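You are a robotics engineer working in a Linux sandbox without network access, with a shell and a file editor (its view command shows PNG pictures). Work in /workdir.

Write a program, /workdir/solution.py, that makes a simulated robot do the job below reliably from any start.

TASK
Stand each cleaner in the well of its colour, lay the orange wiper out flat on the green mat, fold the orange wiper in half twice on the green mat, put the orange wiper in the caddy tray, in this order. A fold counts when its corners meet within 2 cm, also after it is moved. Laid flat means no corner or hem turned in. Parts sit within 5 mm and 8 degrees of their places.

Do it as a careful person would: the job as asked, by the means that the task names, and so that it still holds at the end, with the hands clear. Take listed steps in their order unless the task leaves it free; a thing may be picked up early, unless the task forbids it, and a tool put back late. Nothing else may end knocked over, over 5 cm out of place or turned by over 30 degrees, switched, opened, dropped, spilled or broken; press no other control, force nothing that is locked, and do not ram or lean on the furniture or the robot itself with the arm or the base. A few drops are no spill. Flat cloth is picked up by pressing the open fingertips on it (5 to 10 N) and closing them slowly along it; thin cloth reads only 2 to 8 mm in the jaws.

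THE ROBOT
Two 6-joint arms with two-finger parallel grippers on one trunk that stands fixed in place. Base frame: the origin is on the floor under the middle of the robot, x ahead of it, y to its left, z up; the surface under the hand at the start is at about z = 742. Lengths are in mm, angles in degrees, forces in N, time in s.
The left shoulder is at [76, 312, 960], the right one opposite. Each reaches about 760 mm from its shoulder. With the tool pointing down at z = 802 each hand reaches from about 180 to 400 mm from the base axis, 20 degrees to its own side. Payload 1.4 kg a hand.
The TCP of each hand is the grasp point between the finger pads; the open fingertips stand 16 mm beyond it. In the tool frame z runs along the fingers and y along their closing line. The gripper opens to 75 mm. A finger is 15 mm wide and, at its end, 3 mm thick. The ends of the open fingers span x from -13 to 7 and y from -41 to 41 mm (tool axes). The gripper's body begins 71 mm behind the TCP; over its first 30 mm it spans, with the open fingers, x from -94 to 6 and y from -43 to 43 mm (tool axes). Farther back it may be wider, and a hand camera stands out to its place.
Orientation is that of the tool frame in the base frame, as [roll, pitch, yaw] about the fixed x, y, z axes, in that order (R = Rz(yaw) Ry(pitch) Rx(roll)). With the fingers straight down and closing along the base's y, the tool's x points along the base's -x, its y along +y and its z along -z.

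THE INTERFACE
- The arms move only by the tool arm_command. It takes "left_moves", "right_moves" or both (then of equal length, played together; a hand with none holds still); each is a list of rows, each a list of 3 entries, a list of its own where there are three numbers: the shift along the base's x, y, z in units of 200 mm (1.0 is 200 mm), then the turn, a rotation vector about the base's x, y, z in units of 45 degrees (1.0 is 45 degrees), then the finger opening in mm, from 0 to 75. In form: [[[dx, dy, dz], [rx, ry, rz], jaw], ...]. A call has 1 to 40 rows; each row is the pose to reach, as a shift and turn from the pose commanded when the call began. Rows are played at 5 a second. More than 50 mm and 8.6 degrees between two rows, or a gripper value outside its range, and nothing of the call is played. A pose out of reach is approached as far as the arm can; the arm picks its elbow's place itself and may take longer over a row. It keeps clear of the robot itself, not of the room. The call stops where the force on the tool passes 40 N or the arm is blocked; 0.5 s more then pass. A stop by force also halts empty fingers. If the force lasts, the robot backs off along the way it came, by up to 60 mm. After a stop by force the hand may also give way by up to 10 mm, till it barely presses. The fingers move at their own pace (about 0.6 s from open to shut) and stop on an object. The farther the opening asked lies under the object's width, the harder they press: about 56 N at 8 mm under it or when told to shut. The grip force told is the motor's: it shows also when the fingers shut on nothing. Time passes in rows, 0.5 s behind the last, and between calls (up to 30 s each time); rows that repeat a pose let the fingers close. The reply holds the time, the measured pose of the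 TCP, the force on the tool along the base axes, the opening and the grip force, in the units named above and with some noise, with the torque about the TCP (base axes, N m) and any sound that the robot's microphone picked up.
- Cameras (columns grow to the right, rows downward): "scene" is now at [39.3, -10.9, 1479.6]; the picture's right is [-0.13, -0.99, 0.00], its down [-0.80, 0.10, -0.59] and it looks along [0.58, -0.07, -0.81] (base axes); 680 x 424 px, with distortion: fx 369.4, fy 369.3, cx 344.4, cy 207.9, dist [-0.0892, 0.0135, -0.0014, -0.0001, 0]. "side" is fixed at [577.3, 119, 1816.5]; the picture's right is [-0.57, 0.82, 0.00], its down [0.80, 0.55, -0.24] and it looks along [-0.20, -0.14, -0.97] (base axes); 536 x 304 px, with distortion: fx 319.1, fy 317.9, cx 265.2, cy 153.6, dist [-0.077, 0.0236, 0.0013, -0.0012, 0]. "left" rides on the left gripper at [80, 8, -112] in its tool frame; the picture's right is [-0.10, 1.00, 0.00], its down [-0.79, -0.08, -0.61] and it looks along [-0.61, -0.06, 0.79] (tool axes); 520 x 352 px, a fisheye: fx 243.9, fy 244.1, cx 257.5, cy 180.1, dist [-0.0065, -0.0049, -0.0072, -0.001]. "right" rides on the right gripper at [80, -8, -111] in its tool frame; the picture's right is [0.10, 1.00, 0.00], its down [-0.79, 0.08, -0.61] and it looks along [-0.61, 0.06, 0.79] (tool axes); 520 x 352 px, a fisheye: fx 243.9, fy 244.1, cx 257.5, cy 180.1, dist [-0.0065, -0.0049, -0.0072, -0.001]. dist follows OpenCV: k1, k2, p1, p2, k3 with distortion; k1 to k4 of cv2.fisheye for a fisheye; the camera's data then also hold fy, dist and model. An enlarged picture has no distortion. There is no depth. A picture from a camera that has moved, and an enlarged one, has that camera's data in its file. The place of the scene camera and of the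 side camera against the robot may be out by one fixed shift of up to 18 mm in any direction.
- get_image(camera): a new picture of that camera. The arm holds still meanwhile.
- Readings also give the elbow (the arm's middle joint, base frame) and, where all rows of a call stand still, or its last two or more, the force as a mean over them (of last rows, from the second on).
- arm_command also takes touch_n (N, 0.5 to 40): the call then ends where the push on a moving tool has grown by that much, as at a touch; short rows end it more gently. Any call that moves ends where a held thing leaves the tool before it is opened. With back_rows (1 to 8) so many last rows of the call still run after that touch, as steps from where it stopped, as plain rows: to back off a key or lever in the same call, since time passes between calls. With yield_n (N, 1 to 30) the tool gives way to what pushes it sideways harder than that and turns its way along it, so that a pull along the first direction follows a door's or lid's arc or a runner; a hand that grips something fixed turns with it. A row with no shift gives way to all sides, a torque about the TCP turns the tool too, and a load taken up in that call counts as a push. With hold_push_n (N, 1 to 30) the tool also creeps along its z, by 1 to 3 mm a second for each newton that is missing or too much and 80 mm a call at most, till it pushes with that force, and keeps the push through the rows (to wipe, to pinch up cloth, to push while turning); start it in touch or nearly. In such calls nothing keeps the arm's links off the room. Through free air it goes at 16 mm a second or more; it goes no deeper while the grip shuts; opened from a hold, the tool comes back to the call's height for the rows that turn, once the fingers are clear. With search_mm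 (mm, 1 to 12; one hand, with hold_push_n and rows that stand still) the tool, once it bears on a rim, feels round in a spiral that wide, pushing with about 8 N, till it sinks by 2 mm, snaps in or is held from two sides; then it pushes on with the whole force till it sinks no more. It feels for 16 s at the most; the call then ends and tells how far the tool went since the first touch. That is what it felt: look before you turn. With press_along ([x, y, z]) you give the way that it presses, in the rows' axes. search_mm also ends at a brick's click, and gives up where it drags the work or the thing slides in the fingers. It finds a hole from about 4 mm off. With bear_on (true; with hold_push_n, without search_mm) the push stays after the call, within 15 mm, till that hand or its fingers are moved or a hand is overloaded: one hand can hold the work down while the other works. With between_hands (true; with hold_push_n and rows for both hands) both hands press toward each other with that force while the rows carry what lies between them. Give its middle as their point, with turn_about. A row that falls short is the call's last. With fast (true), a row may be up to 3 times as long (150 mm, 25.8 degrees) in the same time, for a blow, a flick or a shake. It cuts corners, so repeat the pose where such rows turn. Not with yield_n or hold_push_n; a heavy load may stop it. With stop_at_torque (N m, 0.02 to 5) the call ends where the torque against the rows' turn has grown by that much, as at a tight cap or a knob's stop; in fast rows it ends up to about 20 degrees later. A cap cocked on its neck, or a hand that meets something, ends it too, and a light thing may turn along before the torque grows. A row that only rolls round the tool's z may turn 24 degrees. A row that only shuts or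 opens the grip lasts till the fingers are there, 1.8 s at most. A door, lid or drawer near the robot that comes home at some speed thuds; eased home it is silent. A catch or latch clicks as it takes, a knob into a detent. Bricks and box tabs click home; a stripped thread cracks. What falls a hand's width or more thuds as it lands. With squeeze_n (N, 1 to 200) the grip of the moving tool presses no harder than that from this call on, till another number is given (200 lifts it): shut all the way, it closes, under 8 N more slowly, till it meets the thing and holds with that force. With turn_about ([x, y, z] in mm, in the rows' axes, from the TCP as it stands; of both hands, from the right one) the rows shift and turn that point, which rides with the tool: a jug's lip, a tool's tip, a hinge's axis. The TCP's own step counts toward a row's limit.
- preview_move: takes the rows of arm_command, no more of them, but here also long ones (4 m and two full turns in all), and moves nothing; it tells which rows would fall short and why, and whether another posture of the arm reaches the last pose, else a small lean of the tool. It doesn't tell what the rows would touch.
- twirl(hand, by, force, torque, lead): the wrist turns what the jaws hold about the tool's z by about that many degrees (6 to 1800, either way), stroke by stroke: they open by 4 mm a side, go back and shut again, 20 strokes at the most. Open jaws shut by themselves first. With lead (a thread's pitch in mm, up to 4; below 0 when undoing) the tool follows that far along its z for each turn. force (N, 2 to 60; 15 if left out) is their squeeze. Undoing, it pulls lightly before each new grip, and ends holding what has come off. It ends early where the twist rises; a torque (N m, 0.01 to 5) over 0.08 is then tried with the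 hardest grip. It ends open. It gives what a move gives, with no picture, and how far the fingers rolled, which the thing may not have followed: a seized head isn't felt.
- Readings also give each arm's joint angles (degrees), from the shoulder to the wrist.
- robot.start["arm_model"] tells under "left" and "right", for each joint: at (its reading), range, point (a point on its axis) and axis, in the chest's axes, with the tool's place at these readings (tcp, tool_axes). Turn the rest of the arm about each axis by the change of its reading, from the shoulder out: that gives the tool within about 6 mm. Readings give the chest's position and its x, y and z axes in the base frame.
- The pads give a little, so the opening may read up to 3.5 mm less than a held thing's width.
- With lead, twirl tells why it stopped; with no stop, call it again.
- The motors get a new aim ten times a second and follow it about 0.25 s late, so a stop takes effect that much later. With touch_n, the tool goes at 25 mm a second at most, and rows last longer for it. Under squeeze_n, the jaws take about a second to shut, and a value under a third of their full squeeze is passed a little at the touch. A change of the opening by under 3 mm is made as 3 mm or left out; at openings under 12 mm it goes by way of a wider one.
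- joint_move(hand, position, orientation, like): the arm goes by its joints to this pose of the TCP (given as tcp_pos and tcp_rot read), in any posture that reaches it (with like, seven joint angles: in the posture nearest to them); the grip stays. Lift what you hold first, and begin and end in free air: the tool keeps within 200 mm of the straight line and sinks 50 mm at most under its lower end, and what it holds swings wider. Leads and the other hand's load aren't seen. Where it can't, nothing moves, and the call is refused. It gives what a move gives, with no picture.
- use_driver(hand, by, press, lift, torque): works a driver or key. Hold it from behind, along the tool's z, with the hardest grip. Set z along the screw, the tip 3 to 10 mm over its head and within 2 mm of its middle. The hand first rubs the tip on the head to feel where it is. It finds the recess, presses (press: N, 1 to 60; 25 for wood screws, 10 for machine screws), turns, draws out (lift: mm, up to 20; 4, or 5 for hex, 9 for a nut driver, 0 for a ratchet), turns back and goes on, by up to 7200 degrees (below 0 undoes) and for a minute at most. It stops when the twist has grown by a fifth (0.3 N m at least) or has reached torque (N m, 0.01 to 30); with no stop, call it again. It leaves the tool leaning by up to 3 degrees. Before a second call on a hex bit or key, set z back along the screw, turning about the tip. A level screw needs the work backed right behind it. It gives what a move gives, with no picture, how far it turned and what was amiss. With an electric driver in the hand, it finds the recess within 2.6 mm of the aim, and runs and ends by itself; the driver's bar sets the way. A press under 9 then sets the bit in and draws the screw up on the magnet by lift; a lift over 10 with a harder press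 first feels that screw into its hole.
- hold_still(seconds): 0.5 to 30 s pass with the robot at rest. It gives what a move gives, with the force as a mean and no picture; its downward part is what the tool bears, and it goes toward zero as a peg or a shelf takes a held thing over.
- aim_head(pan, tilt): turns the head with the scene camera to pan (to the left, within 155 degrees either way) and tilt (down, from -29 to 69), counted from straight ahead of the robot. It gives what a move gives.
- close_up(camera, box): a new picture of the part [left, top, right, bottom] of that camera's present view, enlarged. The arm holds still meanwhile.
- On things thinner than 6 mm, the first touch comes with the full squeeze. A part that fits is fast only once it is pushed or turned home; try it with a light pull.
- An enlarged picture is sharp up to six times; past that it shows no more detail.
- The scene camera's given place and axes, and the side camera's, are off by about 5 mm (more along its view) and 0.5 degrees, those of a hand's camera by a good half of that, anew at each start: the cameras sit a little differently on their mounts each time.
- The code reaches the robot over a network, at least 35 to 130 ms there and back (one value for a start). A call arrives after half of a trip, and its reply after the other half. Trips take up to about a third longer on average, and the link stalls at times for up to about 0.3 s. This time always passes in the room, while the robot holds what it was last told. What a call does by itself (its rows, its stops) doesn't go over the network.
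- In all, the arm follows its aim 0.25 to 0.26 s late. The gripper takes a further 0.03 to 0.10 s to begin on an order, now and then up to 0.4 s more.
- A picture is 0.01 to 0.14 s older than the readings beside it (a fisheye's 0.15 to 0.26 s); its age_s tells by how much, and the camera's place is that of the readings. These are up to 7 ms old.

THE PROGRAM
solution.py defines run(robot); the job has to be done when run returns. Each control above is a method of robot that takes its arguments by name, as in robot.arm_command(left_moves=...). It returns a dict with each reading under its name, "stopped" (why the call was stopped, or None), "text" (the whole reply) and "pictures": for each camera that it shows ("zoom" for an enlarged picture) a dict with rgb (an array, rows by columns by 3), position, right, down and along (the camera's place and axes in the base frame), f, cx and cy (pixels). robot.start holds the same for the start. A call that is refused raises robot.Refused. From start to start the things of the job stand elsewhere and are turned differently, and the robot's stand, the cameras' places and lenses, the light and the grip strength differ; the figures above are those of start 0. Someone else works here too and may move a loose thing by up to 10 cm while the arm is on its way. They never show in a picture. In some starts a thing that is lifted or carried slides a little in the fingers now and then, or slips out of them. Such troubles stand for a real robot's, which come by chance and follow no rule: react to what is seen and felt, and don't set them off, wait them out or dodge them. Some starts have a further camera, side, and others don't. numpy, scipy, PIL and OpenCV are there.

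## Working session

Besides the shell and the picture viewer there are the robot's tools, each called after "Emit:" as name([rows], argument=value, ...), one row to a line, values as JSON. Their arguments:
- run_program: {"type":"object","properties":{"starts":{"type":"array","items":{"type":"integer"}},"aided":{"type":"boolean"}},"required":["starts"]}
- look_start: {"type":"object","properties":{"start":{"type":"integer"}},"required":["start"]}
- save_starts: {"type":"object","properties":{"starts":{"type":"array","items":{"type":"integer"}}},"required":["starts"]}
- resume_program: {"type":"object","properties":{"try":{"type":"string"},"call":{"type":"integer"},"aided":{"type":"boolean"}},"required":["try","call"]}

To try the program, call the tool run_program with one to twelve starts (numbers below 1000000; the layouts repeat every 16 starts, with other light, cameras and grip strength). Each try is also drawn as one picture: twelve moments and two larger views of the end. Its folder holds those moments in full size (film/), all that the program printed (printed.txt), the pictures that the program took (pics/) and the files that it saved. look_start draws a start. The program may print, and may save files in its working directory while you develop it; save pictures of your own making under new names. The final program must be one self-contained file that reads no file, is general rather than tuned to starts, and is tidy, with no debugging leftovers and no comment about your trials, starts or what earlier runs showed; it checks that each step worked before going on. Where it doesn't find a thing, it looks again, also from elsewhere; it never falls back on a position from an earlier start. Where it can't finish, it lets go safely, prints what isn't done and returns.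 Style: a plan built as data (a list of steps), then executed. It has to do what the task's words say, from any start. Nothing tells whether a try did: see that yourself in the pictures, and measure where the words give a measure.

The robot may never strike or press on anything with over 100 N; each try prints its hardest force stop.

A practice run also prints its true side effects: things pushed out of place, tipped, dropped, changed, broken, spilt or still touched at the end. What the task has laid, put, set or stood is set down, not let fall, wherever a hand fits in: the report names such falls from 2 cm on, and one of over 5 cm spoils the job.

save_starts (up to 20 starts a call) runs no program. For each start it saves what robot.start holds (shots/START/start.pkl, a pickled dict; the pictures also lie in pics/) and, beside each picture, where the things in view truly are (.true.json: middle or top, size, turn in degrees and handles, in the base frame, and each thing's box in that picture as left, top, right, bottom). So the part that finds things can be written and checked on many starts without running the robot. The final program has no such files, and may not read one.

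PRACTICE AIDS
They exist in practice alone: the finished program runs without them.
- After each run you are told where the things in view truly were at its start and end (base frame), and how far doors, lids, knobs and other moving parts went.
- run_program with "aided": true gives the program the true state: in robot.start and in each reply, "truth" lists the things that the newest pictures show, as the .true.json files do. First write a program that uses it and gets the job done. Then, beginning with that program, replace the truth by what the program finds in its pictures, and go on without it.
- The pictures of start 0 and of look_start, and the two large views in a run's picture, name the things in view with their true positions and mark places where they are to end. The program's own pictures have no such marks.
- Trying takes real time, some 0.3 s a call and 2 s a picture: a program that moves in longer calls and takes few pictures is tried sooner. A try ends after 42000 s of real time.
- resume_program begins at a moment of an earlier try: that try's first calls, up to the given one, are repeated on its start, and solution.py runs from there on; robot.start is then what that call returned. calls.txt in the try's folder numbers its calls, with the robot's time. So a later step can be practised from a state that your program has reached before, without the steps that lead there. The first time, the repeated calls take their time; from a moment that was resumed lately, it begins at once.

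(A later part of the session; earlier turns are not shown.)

View /workdir/v/m.png

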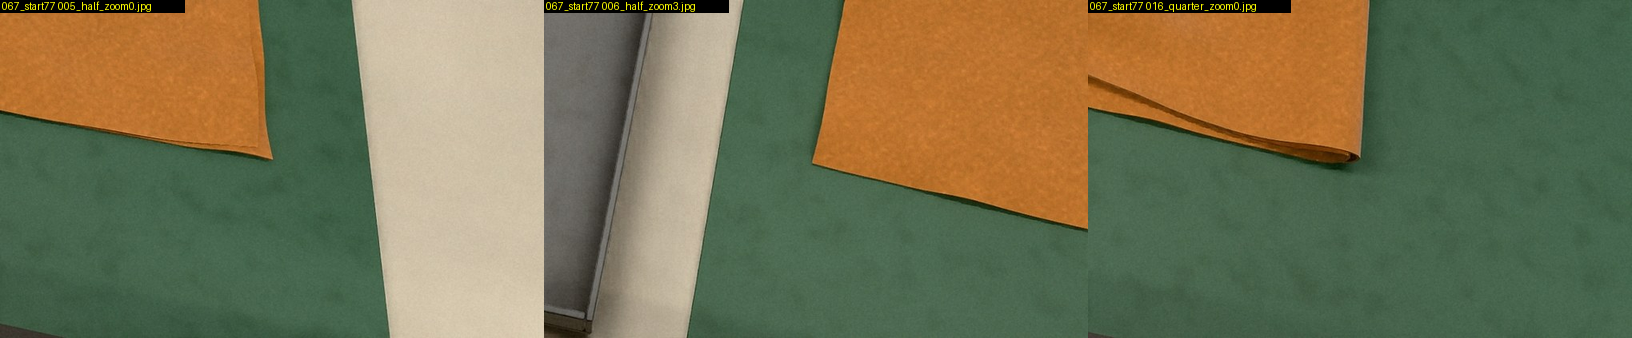

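Emit:
run_program(starts=[88,89,90,91,92,94,95,96,97,98,99,102], aided=true)

```text
start 88: the program ran to its end; ended at 652 s after 345 calls; force stops 0; side effects: none; picture: runs/071_start88/film.png
truly, at the start (base frame, mm): contact cleaner can middle [688.0, 130.0, 802.0], turned 134.0 degrees; alcohol bottle middle [607.0, 211.0, 790.0], turned -26.0 degrees; swab tube middle [502.0, 162.0, 785.0], turned -116.0 degrees; grease pen middle [617.0, 310.0, 795.0], turned -88.0 degrees; orange wiper middle [334.0, -63.0, 764.0], its own corners [[382.0, 26.0, 750.0], [389.0, -71.0, 743.0], [308.0, -124.0, 743.0], [319.0, 15.0, 789.0]], 21% lying open; green mat top [360.0, -95.0, 742.0], turned 90.0 degrees; caddy tray top [294.0, 230.0, 744.0], turned 90.0 degrees; cleaning caddy middle [325.0, 230.0, 759.0], turned -90.0 degrees; black lead middle [294.0, 431.0, 743.0]; black plug middle [422.0, 407.0, 746.0], turned -90.0 degrees; black plug middle [422.0, 455.0, 746.0], turned -90.0 degrees
truly, at the end (base frame, mm): contact cleaner can middle [688.0, 130.0, 802.0], turned 134.0 degrees; alcohol bottle middle [607.0, 211.0, 790.0], turned -26.0 degrees; swab tube middle [502.0, 162.0, 785.0], turned -116.0 degrees; grease pen middle [617.0, 310.0, 795.0], turned -88.0 degrees; orange wiper middle [337.0, -36.0, 751.0], its own corners [[281.0, 44.0, 744.0], [283.0, 44.0, 743.0], [266.0, -76.0, 756.0], [302.0, 50.0, 773.0]], 28% lying open; green mat top [360.0, -95.0, 742.0], turned 90.0 degrees; caddy tray top [294.0, 230.0, 744.0], turned 90.0 degrees; blue lead middle [294.0, 533.0, 743.0]; black lead middle [294.0, 431.0, 743.0]; blue work t-shirt middle [374.0, -616.0, 786.0], its own corners (two of the hem, then the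 upper outer ends) [[472.0, -659.0, 742.0], [440.0, -640.0, 741.0], [470.0, -576.0, 770.0], [470.0, -591.0, 744.0]], the middle of its top edge [315.0, -595.0, 819.0], 12% lying open; blue plug middle [422.0, 509.0, 746.0], turned -90.0 degrees; black plug middle [422.0, 455.0, 746.0], turned -90.0 degrees; blue plug middle [422.0, 557.0, 746.0], turned -90.0 degrees; brown lead middle [294.0, 635.0, 743.0]; black plug middle [422.0, 407.0, 746.0], turned -90.0 degrees; brown plug middle [422.0, 611.0, 746.0], turned -90.0 degrees
Trouble: the fingers have missed the wiper.
Trouble: the fingers have missed the wiper.
Trouble: the fingers have not lifted both layers.

start 89: the program ran to its end; ended at 428 s after 236 calls; force stops 0; side effects: none; picture: runs/071_start89/film.png
truly, at the start (base frame, mm): contact cleaner can middle [624.0, 85.0, 802.0], turned 12.0 degrees; alcohol bottle middle [555.0, 56.0, 790.0], turned 8.0 degrees; swab tube middle [574.0, 169.0, 785.0], turned -34.0 degrees; grease pen middle [667.0, 160.0, 795.0], turned -120.0 degrees; orange wiper middle [423.0, -177.0, 762.0], its own corners [[484.0, -103.0, 751.0], [480.0, -197.0, 743.0], [365.0, -209.0, 743.0], [421.0, -99.0, 752.0]], 22% lying open; green mat top [410.0, -195.0, 742.0], turned 90.0 degrees; caddy tray top [344.0, 130.0, 744.0], turned 90.0 degrees; blue lead middle [344.0, 433.0, 743.0]; brown lead middle [344.0, 535.0, 743.0]; black lead middle [344.0, 331.0, 743.0]; blue plug middle [472.0, 457.0, 746.0], turned -90.0 degrees; blue plug middle [472.0, 409.0, 746.0], turned -90.0 degrees; brown plug middle [472.0, 511.0, 746.0], turned -90.0 degrees; black plug middle [472.0, 355.0, 746.0], turned -90.0 degrees; brown plug middle [472.0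, 559.0, 746.0], turned -90.0 degrees; black plug middle [472.0, 307.0, 746.0], turned -90.0 degrees
truly, at the end (base frame, mm): contact cleaner can middle [624.0, 85.0, 802.0], turned 12.0 degrees; alcohol bottle middle [555.0, 56.0, 790.0], turned 8.0 degrees; swab tube middle [574.0, 169.0, 785.0], turned -34.0 degrees; grease pen middle [667.0, 160.0, 795.0], turned -120.0 degrees; orange wiper middle [340.0, 135.0, 749.0], its own corners [[392.0, 52.0, 748.0], [401.0, 56.0, 748.0], [413.0, 74.0, 756.0], [391.0, 53.0, 745.0]], 27% lying open; green mat top [410.0, -195.0, 742.0], turned 90.0 degrees; caddy tray top [344.0, 130.0, 744.0], turned 90.0 degrees; brown lead middle [344.0, 535.0, 743.0]; blue lead middle [344.0, 433.0, 743.0]; black lead middle [344.0, 331.0, 743.0]; brown plug middle [472.0, 511.0, 746.0], turned -90.0 degrees; blue plug middle [472.0, 457.0, 746.0], turned -90.0 degrees; brown plug middle [472.0, 559.0, 746.0], turned -90.0 degrees; blue plug middle [472.0, 409.0, 746.0], turned -90.0 degrees; black plug middle [472.0, 355.0, 746.0], turned -90.0 degrees; blue work t-shirt middle [424.0, -716.0, 786.0], its own corners (two of the hem, then the upper outer ends) [[522.0, -759.0, 742.0], [490.0, -740.0, 741.0], [520.0, -676.0, 770.0], [520.0, -691.0, 744.0]], the middle of its top edge [365.0, -695.0, 819.0], 12% lying open

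start 90: the program ran to its end; ended at 623 s after 310 calls; force stops 0; side effects: none; picture: runs/071_start90/film.png
truly, at the start (base frame, mm): contact cleaner can middle [686.0, -32.0, 802.0], turned 31.0 degrees; alcohol bottle middle [716.0, 134.0, 790.0], turned -144.0 degrees; swab tube middle [542.0, 122.0, 785.0], turned -55.0 degrees; grease pen middle [527.0, 227.0, 795.0], turned -98.0 degrees; orange wiper middle [358.0, -252.0, 759.0], its own corners [[478.0, -240.0, 743.0], [410.0, -305.0, 743.0], [278.0, -251.0, 743.0], [297.0, -155.0, 743.0]], 29% lying open; green mat top [360.0, -195.0, 742.0], turned 90.0 degrees; caddy tray top [294.0, 130.0, 744.0], turned 90.0 degrees; blue lead middle [294.0, 433.0, 743.0]; brown lead middle [294.0, 535.0, 743.0]; black lead middle [294.0, 331.0, 743.0]; blue plug middle [422.0, 457.0, 746.0], turned -90.0 degrees; blue plug middle [422.0, 409.0, 746.0], turned -90.0 degrees; brown plug middle [422.0, 511.0, 746.0], turned -90.0 degrees; black plug middle [422.0, 355.0, 746.0], turned -90.0 degrees; brown plug middle [422.0, 559.0, 746.0], turned -90.0 degrees; black plug middle [422.0, 307.0, 746.0], turned -90.0 degrees
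truly, at the end (base frame, mm): contact cleaner can middle [686.0, -32.0, 802.0], turned 31.0 degrees; alcohol bottle middle [716.0, 134.0, 790.0], turned -144.0 degrees; swab tube middle [542.0, 122.0, 785.0], turned -55.0 degrees; grease pen middle [527.0, 227.0, 795.0], turned -98.0 degrees; orange wiper middle [395.0, -154.0, 745.0], its own corners [[538.0, -33.0, 743.0], [513.0, -279.0, 757.0], [239.0, -295.0, 745.0], [276.0, -9.0, 743.0]], 85% lying open; green mat top [360.0, -195.0, 742.0], turned 90.0 degrees; caddy tray top [294.0, 130.0, 744.0], turned 90.0 degrees; brown lead middle [294.0, 535.0, 743.0]; blue lead middle [294.0, 433.0, 743.0]; brown plug middle [422.0, 511.0, 746.0], turned -90.0 degrees; blue plug middle [422.0, 457.0, 746.0], turned -90.0 degrees; brown plug middle [422.0, 559.0, 746.0], turned -90.0 degrees; blue plug middle [422.0, 409.0, 746.0], turned -90.0 degrees; black lead middle [294.0, 331.0, 743.0]; black plug middle [422.0, 355.0, 746.0], turned -90.0 degrees; blue work t-shirt middle [374.0, -716.0, 786.0], its own corners (two of the hem, then the upper outer ends) [[473.0, -759.0, 742.0], [440.0, -740.0, 741.0], [471.0, -676.0, 770.0], [470.0, -691.0, 744.0]], the middle of its top edge [315.0, -695.0, 819.0], 12% lying open
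Trouble: the fingers have missed the wiper.
Trouble: the fingers have missed the wiper.
Trouble: the fingers have missed the wiper.

start 91: the program ran to its end; ended at 643 s after 299 calls; force stops 0; side effects: none; picture: runs/071_start91/film.png
truly, at the start (base frame, mm): contact cleaner can middle [611.0, 264.0, 802.0], turned -97.0 degrees; alcohol bottle middle [505.0, 226.0, 790.0], turned -3.0 degrees; swab tube middle [613.0, 140.0, 785.0], turned 56.0 degrees; grease pen middle [596.0, 348.0, 795.0], turned -112.0 degrees; orange wiper middle [417.0, -51.0, 760.0], its own corners [[508.0, -3.0, 756.0], [471.0, -86.0, 743.0], [354.0, -55.0, 743.0], [382.0, 34.0, 744.0]], 23% lying open; green mat top [360.0, -45.0, 742.0], turned 90.0 degrees; caddy tray top [294.0, 280.0, 744.0], turned 90.0 degrees; cleaning caddy middle [325.0, 280.0, 759.0], turned -90.0 degrees; black plug middle [422.0, 457.0, 746.0], turned -90.0 degrees; black lead middle [294.0, 481.0, 743.0]; black plug middle [422.0, 505.0, 746.0], turned -90.0 degrees; blue plug middle [422.0, 559.0, 746.0], turned -90.0 degrees; blue lead middle [294.0, 583.0, 743.0]; blue plug middle [422.0, 607.0, 746.0], turned -90.0 degrees
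truly, at the end (base frame, mm): contact cleaner can middle [611.0, 264.0, 802.0], turned -97.0 degrees; alcohol bottle middle [505.0, 226.0, 790.0], turned -3.0 degrees; swab tube middle [613.0, 140.0, 785.0], turned 56.0 degrees; grease pen middle [596.0, 348.0, 795.0], turned -112.0 degrees; orange wiper middle [379.0, -79.0, 744.0], its own corners [[519.0, 71.0, 755.0], [232.0, 62.0, 743.0], [237.0, -229.0, 743.0], [523.0, -209.0, 745.0]], 98% lying open; green mat top [360.0, -45.0, 742.0], turned 90.0 degrees; caddy tray top [294.0, 280.0, 744.0], turned 90.0 degrees; blue work t-shirt middle [374.0, -566.0, 786.0], its own corners (two of the hem, then the upper outer ends) [[472.0, -609.0, 742.0], [440.0, -590.0, 741.0], [471.0, -526.0, 770.0], [470.0, -541.0, 744.0]], the middle of its top edge [315.0, -545.0, 819.0], 12% lying open; black lead middle [294.0, 481.0, 743.0]; blue lead middle [294.0, 583.0, 743.0]; black plug middle [422.0, 505.0, 746.0], turned -90.0 degrees; black plug middle [422.0, 457.0, 746.0], turned -90.0 degrees; blue plug middle [422.0, 559.0, 746.0], turned -90.0 degrees; blue plug middle [422.0, 607.0, 746.0], turned -90.0 degrees; brown lead middle [294.0, 685.0, 743.0]; brown plug middle [422.0, 661.0, 746.0], turned -90.0 degrees
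Trouble: the fingers have missed the wiper.

start 92: the program ran to its end; ended at 803 s after 469 calls; force stops 0; side effects: none; picture: runs/071_start92/film.png
truly, at the start (base frame, mm): contact cleaner can middle [498.0, 245.0, 802.0], turned 94.0 degrees; alcohol bottle middle [670.0, 160.0, 790.0], turned -174.0 degrees; swab tube middle [612.0, 35.0, 785.0], turned -156.0 degrees; grease pen middle [599.0, 335.0, 795.0], turned -63.0 degrees; orange wiper middle [363.0, -74.0, 764.0], its own corners [[449.0, -59.0, 753.0], [394.0, -117.0, 743.0], [321.0, -111.0, 773.0], [349.0, 18.0, 743.0]], 22% lying open; green mat top [360.0, -45.0, 742.0], turned 90.0 degrees; caddy tray top [294.0, 280.0, 744.0], turned 90.0 degrees; cleaning caddy middle [325.0, 280.0, 759.0], turned -90.0 degrees; black plug middle [422.0, 457.0, 746.0], turned -90.0 degrees; black lead middle [294.0, 481.0, 743.0]; black plug middle [422.0, 505.0, 746.0], turned -90.0 degrees; blue plug middle [422.0, 559.0, 746.0], turned -90.0 degrees; blue lead middle [294.0, 583.0, 743.0]; blue plug middle [422.0, 607.0, 746.0], turned -90.0 degrees
truly, at the end (base frame, mm): contact cleaner can middle [498.0, 245.0, 802.0], turned 94.0 degrees; alcohol bottle middle [670.0, 160.0, 790.0], turned -174.0 degrees; swab tube middle [612.0, 35.0, 785.0], turned -156.0 degrees; grease pen middle [599.0, 335.0, 795.0], turned -63.0 degrees; orange wiper middle [336.0, 23.0, 748.0], its own corners [[271.0, 90.0, 743.0], [350.0, 15.0, 750.0], [268.0, 111.0, 743.0], [265.0, 86.0, 743.0]], 28% lying open; green mat top [360.0, -45.0, 742.0], turned 90.0 degrees; caddy tray top [294.0, 280.0, 744.0], turned 90.0 degrees; blue work t-shirt middle [374.0, -566.0, 786.0],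 its own corners (two of the hem, then the upper outer ends) [[472.0, -609.0, 742.0], [440.0, -590.0, 741.0], [471.0, -526.0, 770.0], [470.0, -541.0, 744.0]], the middle of its top edge [315.0, -545.0, 819.0], 12% lying open; black lead middle [294.0, 481.0, 743.0]; blue lead middle [294.0, 583.0, 743.0]; black plug middle [422.0, 505.0, 746.0], turned -90.0 degrees; black plug middle [422.0, 457.0, 746.0], turned -90.0 degrees; blue plug middle [422.0, 559.0, 746.0], turned -90.0 degrees; blue plug middle [422.0, 607.0, 746.0], turned -90.0 degrees; brown lead middle [294.0, 685.0, 743.0]; brown plug middle [422.0, 661.0, 746.0], turned -90.0 degrees
Trouble: the fingers have missed the wiper.
Trouble: the fingers have not lifted both layers.
Trouble: the fingers have not lifted both layers.
Trouble: the fingers have not lifted both layers.
Trouble: the fingers have not lifted both layers.

start 94: the program ran to its end; ended at 616 s after 313 calls; force stops 0; side effects: none; picture: runs/071_start94/film.png
truly, at the start (base frame, mm): contact cleaner can middle [682.0, 131.0, 802.0], turned 47.0 degrees; alcohol bottle middle [740.0, 215.0, 790.0], turned 22.0 degrees; swab tube middle [551.0, 196.0, 785.0], turned 41.0 degrees; grease pen middle [540.0, 322.0, 795.0], turned -89.0 degrees; orange wiper middle [376.0, -100.0, 767.0], its own corners [[460.0, -80.0, 743.0], [405.0, -141.0, 743.0], [326.0, -117.0, 778.0], [401.0, -23.0, 752.0]], 18% lying open; green mat top [410.0, -95.0, 742.0], turned 90.0 degrees; caddy tray top [344.0, 230.0, 744.0], turned 90.0 degrees; cleaning caddy middle [375.0, 230.0, 759.0], turned -90.0 degrees; black lead middle [344.0, 431.0, 743.0]; black plug middle [472.0, 407.0, 746.0], turned -90.0 degrees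; black plug middle [472.0, 455.0, 746.0], turned -90.0 degrees; blue lead middle [344.0, 533.0, 743.0]; blue plug middle [472.0, 509.0, 746.0], turned -90.0 degrees; blue plug middle [472.0, 557.0, 746.0], turned -90.0 degrees
truly, at the end (base frame, mm): contact cleaner can middle [682.0, 131.0, 802.0], turned 47.0 degrees; alcohol bottle middle [740.0, 215.0, 790.0], turned 22.0 degrees; swab tube middle [551.0, 196.0, 785.0], turned 41.0 degrees; grease pen middle [540.0, 322.0, 795.0], turned -89.0 degrees; orange wiper middle [363.0, -110.0, 745.0], its own corners [[299.0, 44.0, 746.0], [290.0, -247.0, 750.0], [313.0, -265.0, 748.0], [297.0, 30.0, 751.0]], 51% lying open; green mat top [410.0, -95.0, 742.0], turned 90.0 degrees; caddy tray top [344.0, 230.0, 744.0], turned 90.0 degrees; blue lead middle [344.0, 533.0, 743.0]; black lead middle [344.0, 431.0, 743.0]; blue work t-shirt middle [424.0, -616.0, 786.0], its own corners (two of the hem, then the upper outer ends) [[522.0, -659.0, 742.0], [490.0, -640.0, 741.0], [520.0, -576.0, 770.0], [520.0, -591.0, 744.0]], the middle of its top edge [365.0, -595.0, 819.0], 12% lying open; brown lead middle [344.0, 635.0, 743.0]; blue plug middle [472.0, 509.0, 746.0], turned -90.0 degrees; black plug middle [472.0, 455.0, 746.0], turned -90.0 degrees; blue plug middle [472.0, 557.0, 746.0], turned -90.0 degrees; black plug middle [472.0, 407.0, 746.0], turned -90.0 degrees; brown plug middle [472.0, 611.0, 746.0], turned -90.0 degrees
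Trouble: the fingers have missed the wiper.

start 95: the program ran to its end; ended at 605 s after 299 calls; force stops 0; side effects: none; picture: runs/071_start95/film.png
truly, at the start (base frame, mm): contact cleaner can middle [671.0, -37.0, 802.0], turned -24.0 degrees; alcohol bottle middle [626.0, 198.0, 790.0], turned -37.0 degrees; swab tube middle [544.0, 136.0, 785.0], turned -111.0 degrees; grease pen middle [565.0, 223.0, 795.0], turned -104.0 degrees; orange wiper middle [406.0, -109.0, 761.0], its own corners [[489.0, -46.0, 745.0], [456.0, -137.0, 743.0], [335.0, -127.0, 743.0], [428.0, -26.0, 774.0]], 23% lying open; green mat top [410.0, -145.0, 742.0], turned 90.0 degrees; caddy tray top [344.0, 180.0, 744.0], turned 90.0 degrees; cleaning caddy middle [375.0, 180.0, 759.0], turned -90.0 degrees; black lead middle [344.0, 381.0, 743.0]; black plug middle [472.0, 357.0, 746.0], turned -90.0 degrees; black plug middle [472.0, 405.0, 746.0], turned -90.0 degrees; blue plug middle [472.0, 459.0, 746.0], turned -90.0 degrees; blue lead middle [344.0, 483.0, 743.0]; blue plug middle [472.0, 507.0, 746.0], turned -90.0 degrees
truly, at the end (base frame, mm): contact cleaner can middle [671.0, -37.0, 802.0], turned -24.0 degrees; alcohol bottle middle [626.0, 198.0, 790.0], turned -37.0 degrees; swab tube middle [544.0, 136.0, 785.0], turned -111.0 degrees; grease pen middle [565.0, 223.0, 795.0], turned -104.0 degrees; orange wiper middle [402.0, -125.0, 743.0], its own corners [[524.0, 42.0, 743.0], [518.0, -218.0, 751.0], [282.0, -293.0, 743.0], [236.0, 0.0, 743.0]], 99% lying open; green mat top [410.0, -145.0, 742.0], turned 90.0 degrees; caddy tray top [344.0, 180.0, 744.0], turned 90.0 degrees; blue lead middle [344.0, 483.0, 743.0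]; brown lead middle [344.0, 585.0, 743.0]; black lead middle [344.0, 381.0, 743.0]; blue plug middle [472.0, 507.0, 746.0], turned -90.0 degrees; blue plug middle [472.0, 459.0, 746.0], turned -90.0 degrees; blue work t-shirt middle [424.0, -666.0, 786.0], its own corners (two of the hem, then the upper outer ends) [[522.0, -709.0, 742.0], [490.0, -690.0, 741.0], [520.0, -626.0, 770.0], [520.0, -641.0, 744.0]], the middle of its top edge [365.0, -645.0, 819.0], 12% lying open; brown plug middle [472.0, 561.0, 746.0], turned -90.0 degrees; black plug middle [472.0, 405.0, 746.0], turned -90.0 degrees; brown plug middle [472.0, 609.0, 746.0], turned -90.0 degrees

start 96: the program ran to its end; ended at 607 s after 300 calls; force stops 0; side effects: none; picture: runs/071_start96/film.png
truly, at the start (base frame, mm): contact cleaner can middle [615.0, 213.0, 802.0], turned 18.0 degrees; alcohol bottle middle [652.0, 84.0, 790.0], turned 108.0 degrees; swab tube middle [548.0, 140.0, 785.0], turned -62.0 degrees; grease pen middle [538.0, 192.0, 795.0], turned -80.0 degrees; orange wiper middle [439.0, -210.0, 762.0], its own corners [[526.0, -153.0, 743.0], [497.0, -240.0, 743.0], [386.0, -220.0, 743.0], [422.0, -128.0, 752.0]], 26% lying open; green mat top [410.0, -145.0, 742.0], turned 90.0 degrees; caddy tray top [344.0, 180.0, 744.0], turned 90.0 degrees; cleaning caddy middle [375.0, 180.0, 759.0], turned -90.0 degrees; black lead middle [344.0, 381.0, 743.0]; black plug middle [472.0, 357.0, 746.0], turned -90.0 degrees; black plug middle [472.0, 405.0, 746.0], turned -90.0 degrees; blue plug middle [472.0, 459.0, 746.0], turned -90.0 degrees; blue lead middle [344.0, 483.0, 743.0]; blue plug middle [472.0, 507.0, 746.0], turned -90.0 degrees
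truly, at the end (base frame, mm): contact cleaner can middle [615.0, 213.0, 802.0], turned 18.0 degrees; alcohol bottle middle [652.0, 84.0, 790.0], turned 108.0 degrees; swab tube middle [548.0, 140.0, 785.0], turned -62.0 degrees; grease pen middle [538.0, 192.0, 795.0], turned -80.0 degrees; orange wiper middle [402.0, -106.0, 746.0], its own corners [[506.0, 13.0, 755.0], [514.0, -244.0, 757.0], [240.0, -233.0, 750.0], [311.0, 33.0, 743.0]], 85% lying open; green mat top [410.0, -145.0, 742.0], turned 90.0 degrees; caddy tray top [344.0, 180.0, 744.0], turned 90.0 degrees; blue lead middle [344.0, 483.0, 743.0]; brown lead middle [344.0, 585.0, 743.0]; black lead middle [344.0, 381.0, 743.0]; blue work t-shirt middle [424.0, -666.0, 786.0], its own corners (two of the hem, then the upper outer ends) [[523.0, -709.0, 742.0], [490.0, -690.0, 741.0], [521.0, -626.0, 770.0], [520.0, -640.0, 744.0]], the middle of its top edge [365.0, -645.0, 819.0], 12% lying open; blue plug middle [472.0, 507.0, 746.0], turned -90.0 degrees; blue plug middle [472.0, 459.0, 746.0], turned -90.0 degrees; brown plug middle [472.0, 561.0, 746.0], turned -90.0 degrees; black plug middle [472.0, 405.0, 746.0], turned -90.0 degrees; brown plug middle [472.0, 609.0, 746.0], turned -90.0 degrees
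Trouble: a move ended early: the left hand fell short.

start 97: the program ran to its end; ended at 400 s after 216 calls; force stops 0; side effects: none; picture: runs/071_start97/film.png
truly, at the start (base frame, mm): contact cleaner can middle [619.0, -45.0, 802.0], turned 47.0 degrees; alcohol bottle middle [634.0, 82.0, 790.0], turned 151.0 degrees; swab tube middle [627.0, -135.0, 785.0], turned 178.0 degrees; grease pen middle [486.0, 128.0, 795.0], turned -60.0 degrees; orange wiper middle [339.0, -208.0, 759.0], its own corners [[448.0, -200.0, 746.0], [380.0, -253.0, 743.0], [254.0, -195.0, 745.0], [343.0, -118.0, 757.0]], 27% lying open; green mat top [360.0, -245.0, 742.0], turned 90.0 degrees; caddy tray top [294.0, 80.0, 744.0], turned 90.0 degrees; blue lead middle [294.0, 383.0, 743.0]; brown lead middle [294.0, 485.0, 743.0]; blue plug middle [422.0, 407.0, 746.0], turned -90.0 degrees; brown plug middle [422.0, 461.0, 746.0], turned -90.0 degrees; blue plug middle [422.0, 359.0, 746.0], turned -90.0 degrees; black lead middle [294.0, 281.0, 743.0]; brown plug middle [422.0, 509.0, 746.0], turned -90.0 degrees; black plug middle [422.0, 305.0, 746.0], turned -90.0 degrees; black plug middle [422.0, 257.0, 746.0], turned -90.0 degrees
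truly, at the end (base frame, mm): contact cleaner can middle [619.0, -45.0, 802.0], turned 47.0 degrees; alcohol bottle middle [634.0, 82.0, 790.0], turned 151.0 degrees; swab tube middle [627.0, -135.0, 785.0], turned 178.0 degrees; grease pen middle [486.0, 128.0, 795.0], turned -60.0 degrees; orange wiper middle [286.0, 80.0, 748.0], its own corners [[339.0, 2.0, 748.0], [339.0, 3.0, 745.0], [346.0, 0.0, 757.0], [349.0, -2.0, 753.0]], 26% lying open; green mat top [360.0, -245.0, 742.0], turned 90.0 degrees; caddy tray top [294.0, 80.0, 744.0], turned 90.0 degrees; brown lead middle [294.0, 485.0, 743.0]; blue lead middle [294.0, 383.0, 743.0]; brown plug middle [422.0, 509.0, 746.0], turned -90.0 degrees; brown plug middle [422.0, 461.0, 746.0], turned -90.0 degrees; blue plug middle [422.0, 407.0, 746.0], turned -90.0 degrees; blue plug middle [422.0, 359.0, 746.0], turned -90.0 degrees; black lead middle [294.0, 281.0, 743.0]; black plug middle [422.0, 305.0, 746.0], turned -90.0 degrees; black plug middle [422.0, 257.0, 746.0], turned -90.0 degrees

start 98: the program ran to its end; ended at 608 s after 313 calls; force stops 0; side effects: none; picture: runs/071_start98/film.png
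truly, at the start (base frame, mm): contact cleaner can middle [621.0, 72.0, 802.0], turned 49.0 degrees; alcohol bottle middle [662.0, -186.0, 790.0], turned -121.0 degrees; swab tube middle [610.0, -21.0, 785.0], turned -82.0 degrees; grease pen middle [540.0, 108.0, 795.0], turned -113.0 degrees; orange wiper middle [430.0, -224.0, 759.0], its own corners [[546.0, -219.0, 745.0], [480.0, -278.0, 743.0], [342.0, -205.0, 744.0], [394.0, -110.0, 752.0]], 30% lying open; green mat top [410.0, -245.0, 742.0], turned 90.0 degrees; caddy tray top [344.0, 80.0, 744.0], turned 90.0 degrees; blue lead middle [344.0, 383.0, 743.0]; brown lead middle [344.0, 485.0, 743.0]; black lead middle [344.0, 281.0, 743.0]; blue plug middle [472.0, 407.0, 746.0], turned -90.0 degrees; brown plug middle [472.0, 461.0, 746.0], turned -90.0 degrees; blue plug middle [472.0, 359.0, 746.0], turned -90.0 degrees; brown plug middle [472.0, 509.0, 746.0], turned -90.0 degrees; black plug middle [472.0, 305.0, 746.0], turned -90.0 degrees; black plug middle [472.0, 257.0, 746.0], turned -90.0 degrees
truly, at the end (base frame, mm): contact cleaner can middle [621.0, 72.0, 802.0], turned 49.0 degrees; alcohol bottle middle [662.0, -186.0, 790.0], turned -121.0 degrees; swab tube middle [610.0, -21.0, 785.0], turned -82.0 degrees; grease pen middle [540.0, 108.0, 795.0], turned -113.0 degrees; orange wiper middle [415.0, -196.0, 748.0], its own corners [[262.0, -65.0, 743.0], [482.0, -132.0, 749.0], [540.0, -321.0, 751.0], [322.0, -325.0, 743.0]], 75% lying open; green mat top [410.0, -245.0, 742.0], turned 90.0 degrees; caddy tray top [344.0, 80.0, 744.0], turned 90.0 degrees; brown lead middle [344.0, 485.0, 743.0]; blue lead middle [344.0, 383.0, 743.0]; brown plug middle [472.0, 509.0, 746.0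], turned -90.0 degrees; brown plug middle [472.0, 461.0, 746.0], turned -90.0 degrees; blue plug middle [472.0, 407.0, 746.0], turned -90.0 degrees; black lead middle [344.0, 281.0, 743.0]; blue plug middle [472.0, 359.0, 746.0], turned -90.0 degrees; black plug middle [472.0, 305.0, 746.0], turned -90.0 degrees; blue work t-shirt middle [424.0, -766.0, 786.0], its own corners (two of the hem, then the upper outer ends) [[523.0, -809.0, 742.0], [490.0, -790.0, 741.0], [521.0, -726.0, 770.0], [520.0, -740.0, 744.0]], the middle of its top edge [365.0, -745.0, 819.0], 12% lying open

start 99: the program ran to its end; ended at 608 s after 282 calls; force stops 0; side effects: none; picture: runs/071_start99/film.png
truly, at the start (base frame, mm): contact cleaner can middle [503.0, 42.0, 802.0], turned 78.0 degrees; alcohol bottle middle [603.0, 73.0, 790.0], turned 135.0 degrees; swab tube middle [517.0, 159.0, 785.0], turned -176.0 degrees; grease pen middle [502.0, 112.0, 795.0], turned -76.0 degrees; orange wiper middle [415.0, -214.0, 759.0], its own corners [[509.0, -150.0, 743.0], [477.0, -241.0, 743.0], [357.0, -245.0, 743.0], [383.0, -133.0, 766.0]], 29% lying open; green mat top [360.0, -195.0, 742.0], turned 90.0 degrees; caddy tray top [294.0, 130.0, 744.0], turned 90.0 degrees; blue lead middle [294.0, 433.0, 743.0]; brown lead middle [294.0, 535.0, 743.0]; black lead middle [294.0, 331.0, 743.0]; blue plug middle [422.0, 457.0, 746.0], turned -90.0 degrees; blue plug middle [422.0, 409.0, 746.0], turned -90.0 degrees; brown plug middle [422.0, 511.0, 746.0], turned -90.0 degrees; black plug middle [422.0, 355.0, 746.0], turned -90.0 degrees; brown plug middle [422.0, 559.0, 746.0], turned -90.0 degrees; black plug middle [422.0, 307.0, 746.0], turned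 -90.0 degrees
truly, at the end (base frame, mm): contact cleaner can middle [503.0, 42.0, 802.0], turned 78.0 degrees; alcohol bottle middle [603.0, 73.0, 790.0], turned 135.0 degrees; swab tube middle [517.0, 159.0, 785.0], turned -176.0 degrees; grease pen middle [502.0, 112.0, 795.0], turned -76.0 degrees; orange wiper middle [407.0, -179.0, 745.0], its own corners [[545.0, -26.0, 753.0], [291.0, -62.0, 743.0], [295.0, -325.0, 743.0], [553.0, -313.0, 761.0]], 91% lying open; green mat top [360.0, -195.0, 742.0], turned 90.0 degrees; caddy tray top [294.0, 130.0, 744.0], turned 90.0 degrees; brown lead middle [294.0, 535.0, 743.0]; blue lead middle [294.0, 433.0, 743.0]; brown plug middle [422.0, 511.0, 746.0], turned -90.0 degrees; blue plug middle [422.0, 457.0, 746.0], turned -90.0 degrees; brown plug middle [422.0, 559.0, 746.0], turned -90.0 degrees; blue plug middle [422.0, 409.0, 746.0], turned -90.0 degrees; black lead middle [294.0, 331.0, 743.0]; black plug middle [422.0, 355.0, 746.0], turned -90.0 degrees; blue work t-shirt middle [374.0, -716.0, 786.0], its own corners (two of the hem, then the upper outer ends) [[472.0, -759.0, 742.0], [440.0, -740.0, 741.0], [470.0, -676.0, 770.0], [470.0, -691.0, 744.0]], the middle of its top edge [315.0, -695.0, 819.0], 12% lying open
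Trouble: the fingers have missed the wiper.
Trouble: the fingers have missed the wiper.
Trouble: a move ended early: stopped in row 2 (left hand): the arm was blocked (arm near the other arm); the commanded pose is now the measured one.

start 102: the program ran to its end; ended at 650 s after 310 calls; force stops 0; side effects: none; picture: runs/071_start102/film.png
truly, at the start (base frame, mm): contact cleaner can middle [587.0, 210.0, 802.0], turned 2.0 degrees; alcohol bottle middle [613.0, 109.0, 790.0], turned 24.0 degrees; swab tube middle [500.0, 162.0, 785.0], turned -124.0 degrees; grease pen middle [533.0, 257.0, 795.0], turned -83.0 degrees; orange wiper middle [363.0, -131.0, 758.0], its own corners [[467.0, -79.0, 747.0], [430.0, -154.0, 743.0], [305.0, -154.0, 743.0], [248.0, -85.0, 743.0]], 30% lying open; green mat top [360.0, -145.0, 742.0], turned 90.0 degrees; caddy tray top [294.0, 180.0, 744.0], turned 90.0 degrees; cleaning caddy middle [325.0, 180.0, 759.0], turned -90.0 degrees; black plug middle [422.0, 357.0, 746.0], turned -90.0 degrees; black lead middle [294.0, 381.0, 743.0]; black plug middle [422.0, 405.0, 746.0], turned -90.0 degrees; blue plug middle [422.0, 459.0, 746.0], turned -90.0 degrees; blue lead middle [294.0, 483.0, 743.0]; blue plug middle [422.0, 507.0, 746.0], turned -90.0 degrees; brown plug middle [422.0, 561.0, 746.0], turned -90.0 degrees; brown lead middle [294.0, 585.0, 743.0]
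truly, at the end (base frame, mm): contact cleaner can middle [587.0, 210.0, 802.0], turned 2.0 degrees; alcohol bottle middle [613.0, 109.0, 790.0], turned 24.0 degrees; swab tube middle [500.0, 162.0, 785.0], turned -124.0 degrees; grease pen middle [533.0, 257.0, 795.0], turned -83.0 degrees; orange wiper middle [386.0, -118.0, 744.0], its own corners [[531.0, -265.0, 751.0], [523.0, 29.0, 757.0], [236.0, 27.0, 747.0], [243.0, -250.0, 758.0]], 96% lying open; green mat top [360.0, -145.0, 742.0], turned 90.0 degrees; caddy tray top [294.0, 180.0, 744.0], turned 90.0 degrees; blue lead middle [294.0, 483.0, 743.0]; brown lead middle [294.0, 585.0, 743.0]; blue plug middle [422.0, 507.0, 746.0], turned -90.0 degrees; blue plug middle [422.0, 459.0, 746.0], turned -90.0 degrees; black lead middle [294.0, 381.0, 743.0]; brown plug middle [422.0, 561.0, 746.0], turned -90.0 degrees; blue work t-shirt middle [374.0, -666.0, 786.0], its own corners (two of the hem, then the upper outer ends) [[473.0, -709.0, 742.0], [440.0, -690.0, 741.0], [471.0, -626.0, 770.0], [470.0, -641.0, 744.0]], the middle of its top edge [315.0, -645.0, 819.0], 12% lying open; black plug middle [422.0, 405.0, 746.0], turned -90.0 degrees; brown plug middle [422.0, 609.0, 746.0], turned -90.0 degrees
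```

```bash
cd /workdir && wc -l src/*.py dev/*.py | tail -50 && cat build.sh && cat src/90_plan.py
```

```text
   101 dev/expG.py
    17 dev/expH.py
    18 dev/expI.py
    52 dev/expJ.py
    65 dev/expK.py
   105 dev/expL.py
    27 dev/expM.py
    79 dev/expN.py
    17 dev/expO.py
    28 dev/expP.py
    59 dev/expQ.py
     6 dev/expR.py
    14 dev/expS.py
    27 dev/expT.py
     5 dev/expU.py
     5 dev/expV.py
     6 dev/expW.py
    12 dev/expX.py
    14 dev/f1.py
    22 dev/f2.py
    21 dev/fake.py
     8 dev/fc.py
    11 dev/flatcheck.py
    24 dev/footcheck.py
    17 dev/footscan.py
    20 dev/g3.py
    19 dev/gm.py
    13 dev/hq.py
    18 dev/lag.py
    89 dev/lib0.py
    34 dev/matsize.py
    12 dev/ov.py
    12 dev/pinches.py
    20 dev/plancheck.py
    44 dev/poseerr.py
    12 dev/prof.py
    25 dev/pushes.py
    19 dev/pv.py
    22 dev/r_.py
    12 dev/seq.py
    41 dev/setup.py
  1870 dev/sol.py
    13 dev/st.py
     8 dev/st2.py
    29 dev/strip.py
    13 dev/surveycheck.py
    21 dev/top.py
    10 dev/trials.py
    15 dev/zz.py
  5747 total
#!/bin/bash
# ./build.sh [extra files appended]  -> solution.py ; also dev/sol.py (sources only, importable)
cd /workdir; cat src/*.py > dev/sol.py; cat src/*.py "$@" > solution.py; python3 -c "import ast;ast.parse(open('solution.py').read())"


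# ----------------------------------------------------------------- the plan

# A step is done when its check holds. Its action is tried so many times at most, and recover follows any trouble.
Step = namedtuple("Step", "name action check tries recover")


def plan(rig):
    bench = Bench(rig)
    caddy, wiper = Caddy(bench), Folder(bench)
    return [
        Step("find the green mat", bench.find_mat, lambda: bench.mat is not None, 3, bench.stand_back),
        Step("find the caddy", caddy.survey, lambda: caddy.row is not None, 3, bench.stand_back),
        Step("true up the arms", bench.true_arms, lambda: not bench.untrue, 4, bench.stand_back),
        Step("stand each cleaner in the well of its colour", caddy.fill, caddy.is_full, 12, bench.stand_back),
        Step("lay the wiper out flat on the mat", wiper.spread, wiper.is_flat, 120, wiper.let_go),
        Step("fold the wiper in half", wiper.fold_once, wiper.is_half, 16, wiper.let_go),
        Step("fold the wiper in half again", wiper.fold_again, wiper.is_quarter, 12, wiper.let_go),
        Step("put the wiper in the tray", wiper.stow, wiper.is_stowed, 8, wiper.let_go),
    ]


def attempt(action):
    """Run an action; tell whether it went without trouble and did not answer no."""
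    try:
        return action() in (None, True)
    except Trouble as trouble:
        print(f"Trouble: {trouble}.")
        LOG('TROUBLE', trouble); [HAND(h, 'trouble') for h in HANDS]; SHOT(_DEV['rig'].look('scene'), 'trouble'); TAG('trouble')  #dev
        return False


def execute(steps):
    """Work through the steps, always going on behind the last one whose check holds; tell which are left undone."""
    tries, now = [0] * len(steps), 0
    while now < len(steps) and tries[now] < steps[now].tries:
        tries[now] += 1
        BEGIN(steps[now])  #dev
        if not attempt(steps[now].action):
            attempt(steps[now].recover)
        now = next((k + 1 for k in range(now, -1, -1) if attempt(steps[k].check)), 0)
    return steps[now:]


def run(robot):
    for step in execute(plan(Rig(robot))):
        print(f"Not done: {step.name}.")
```

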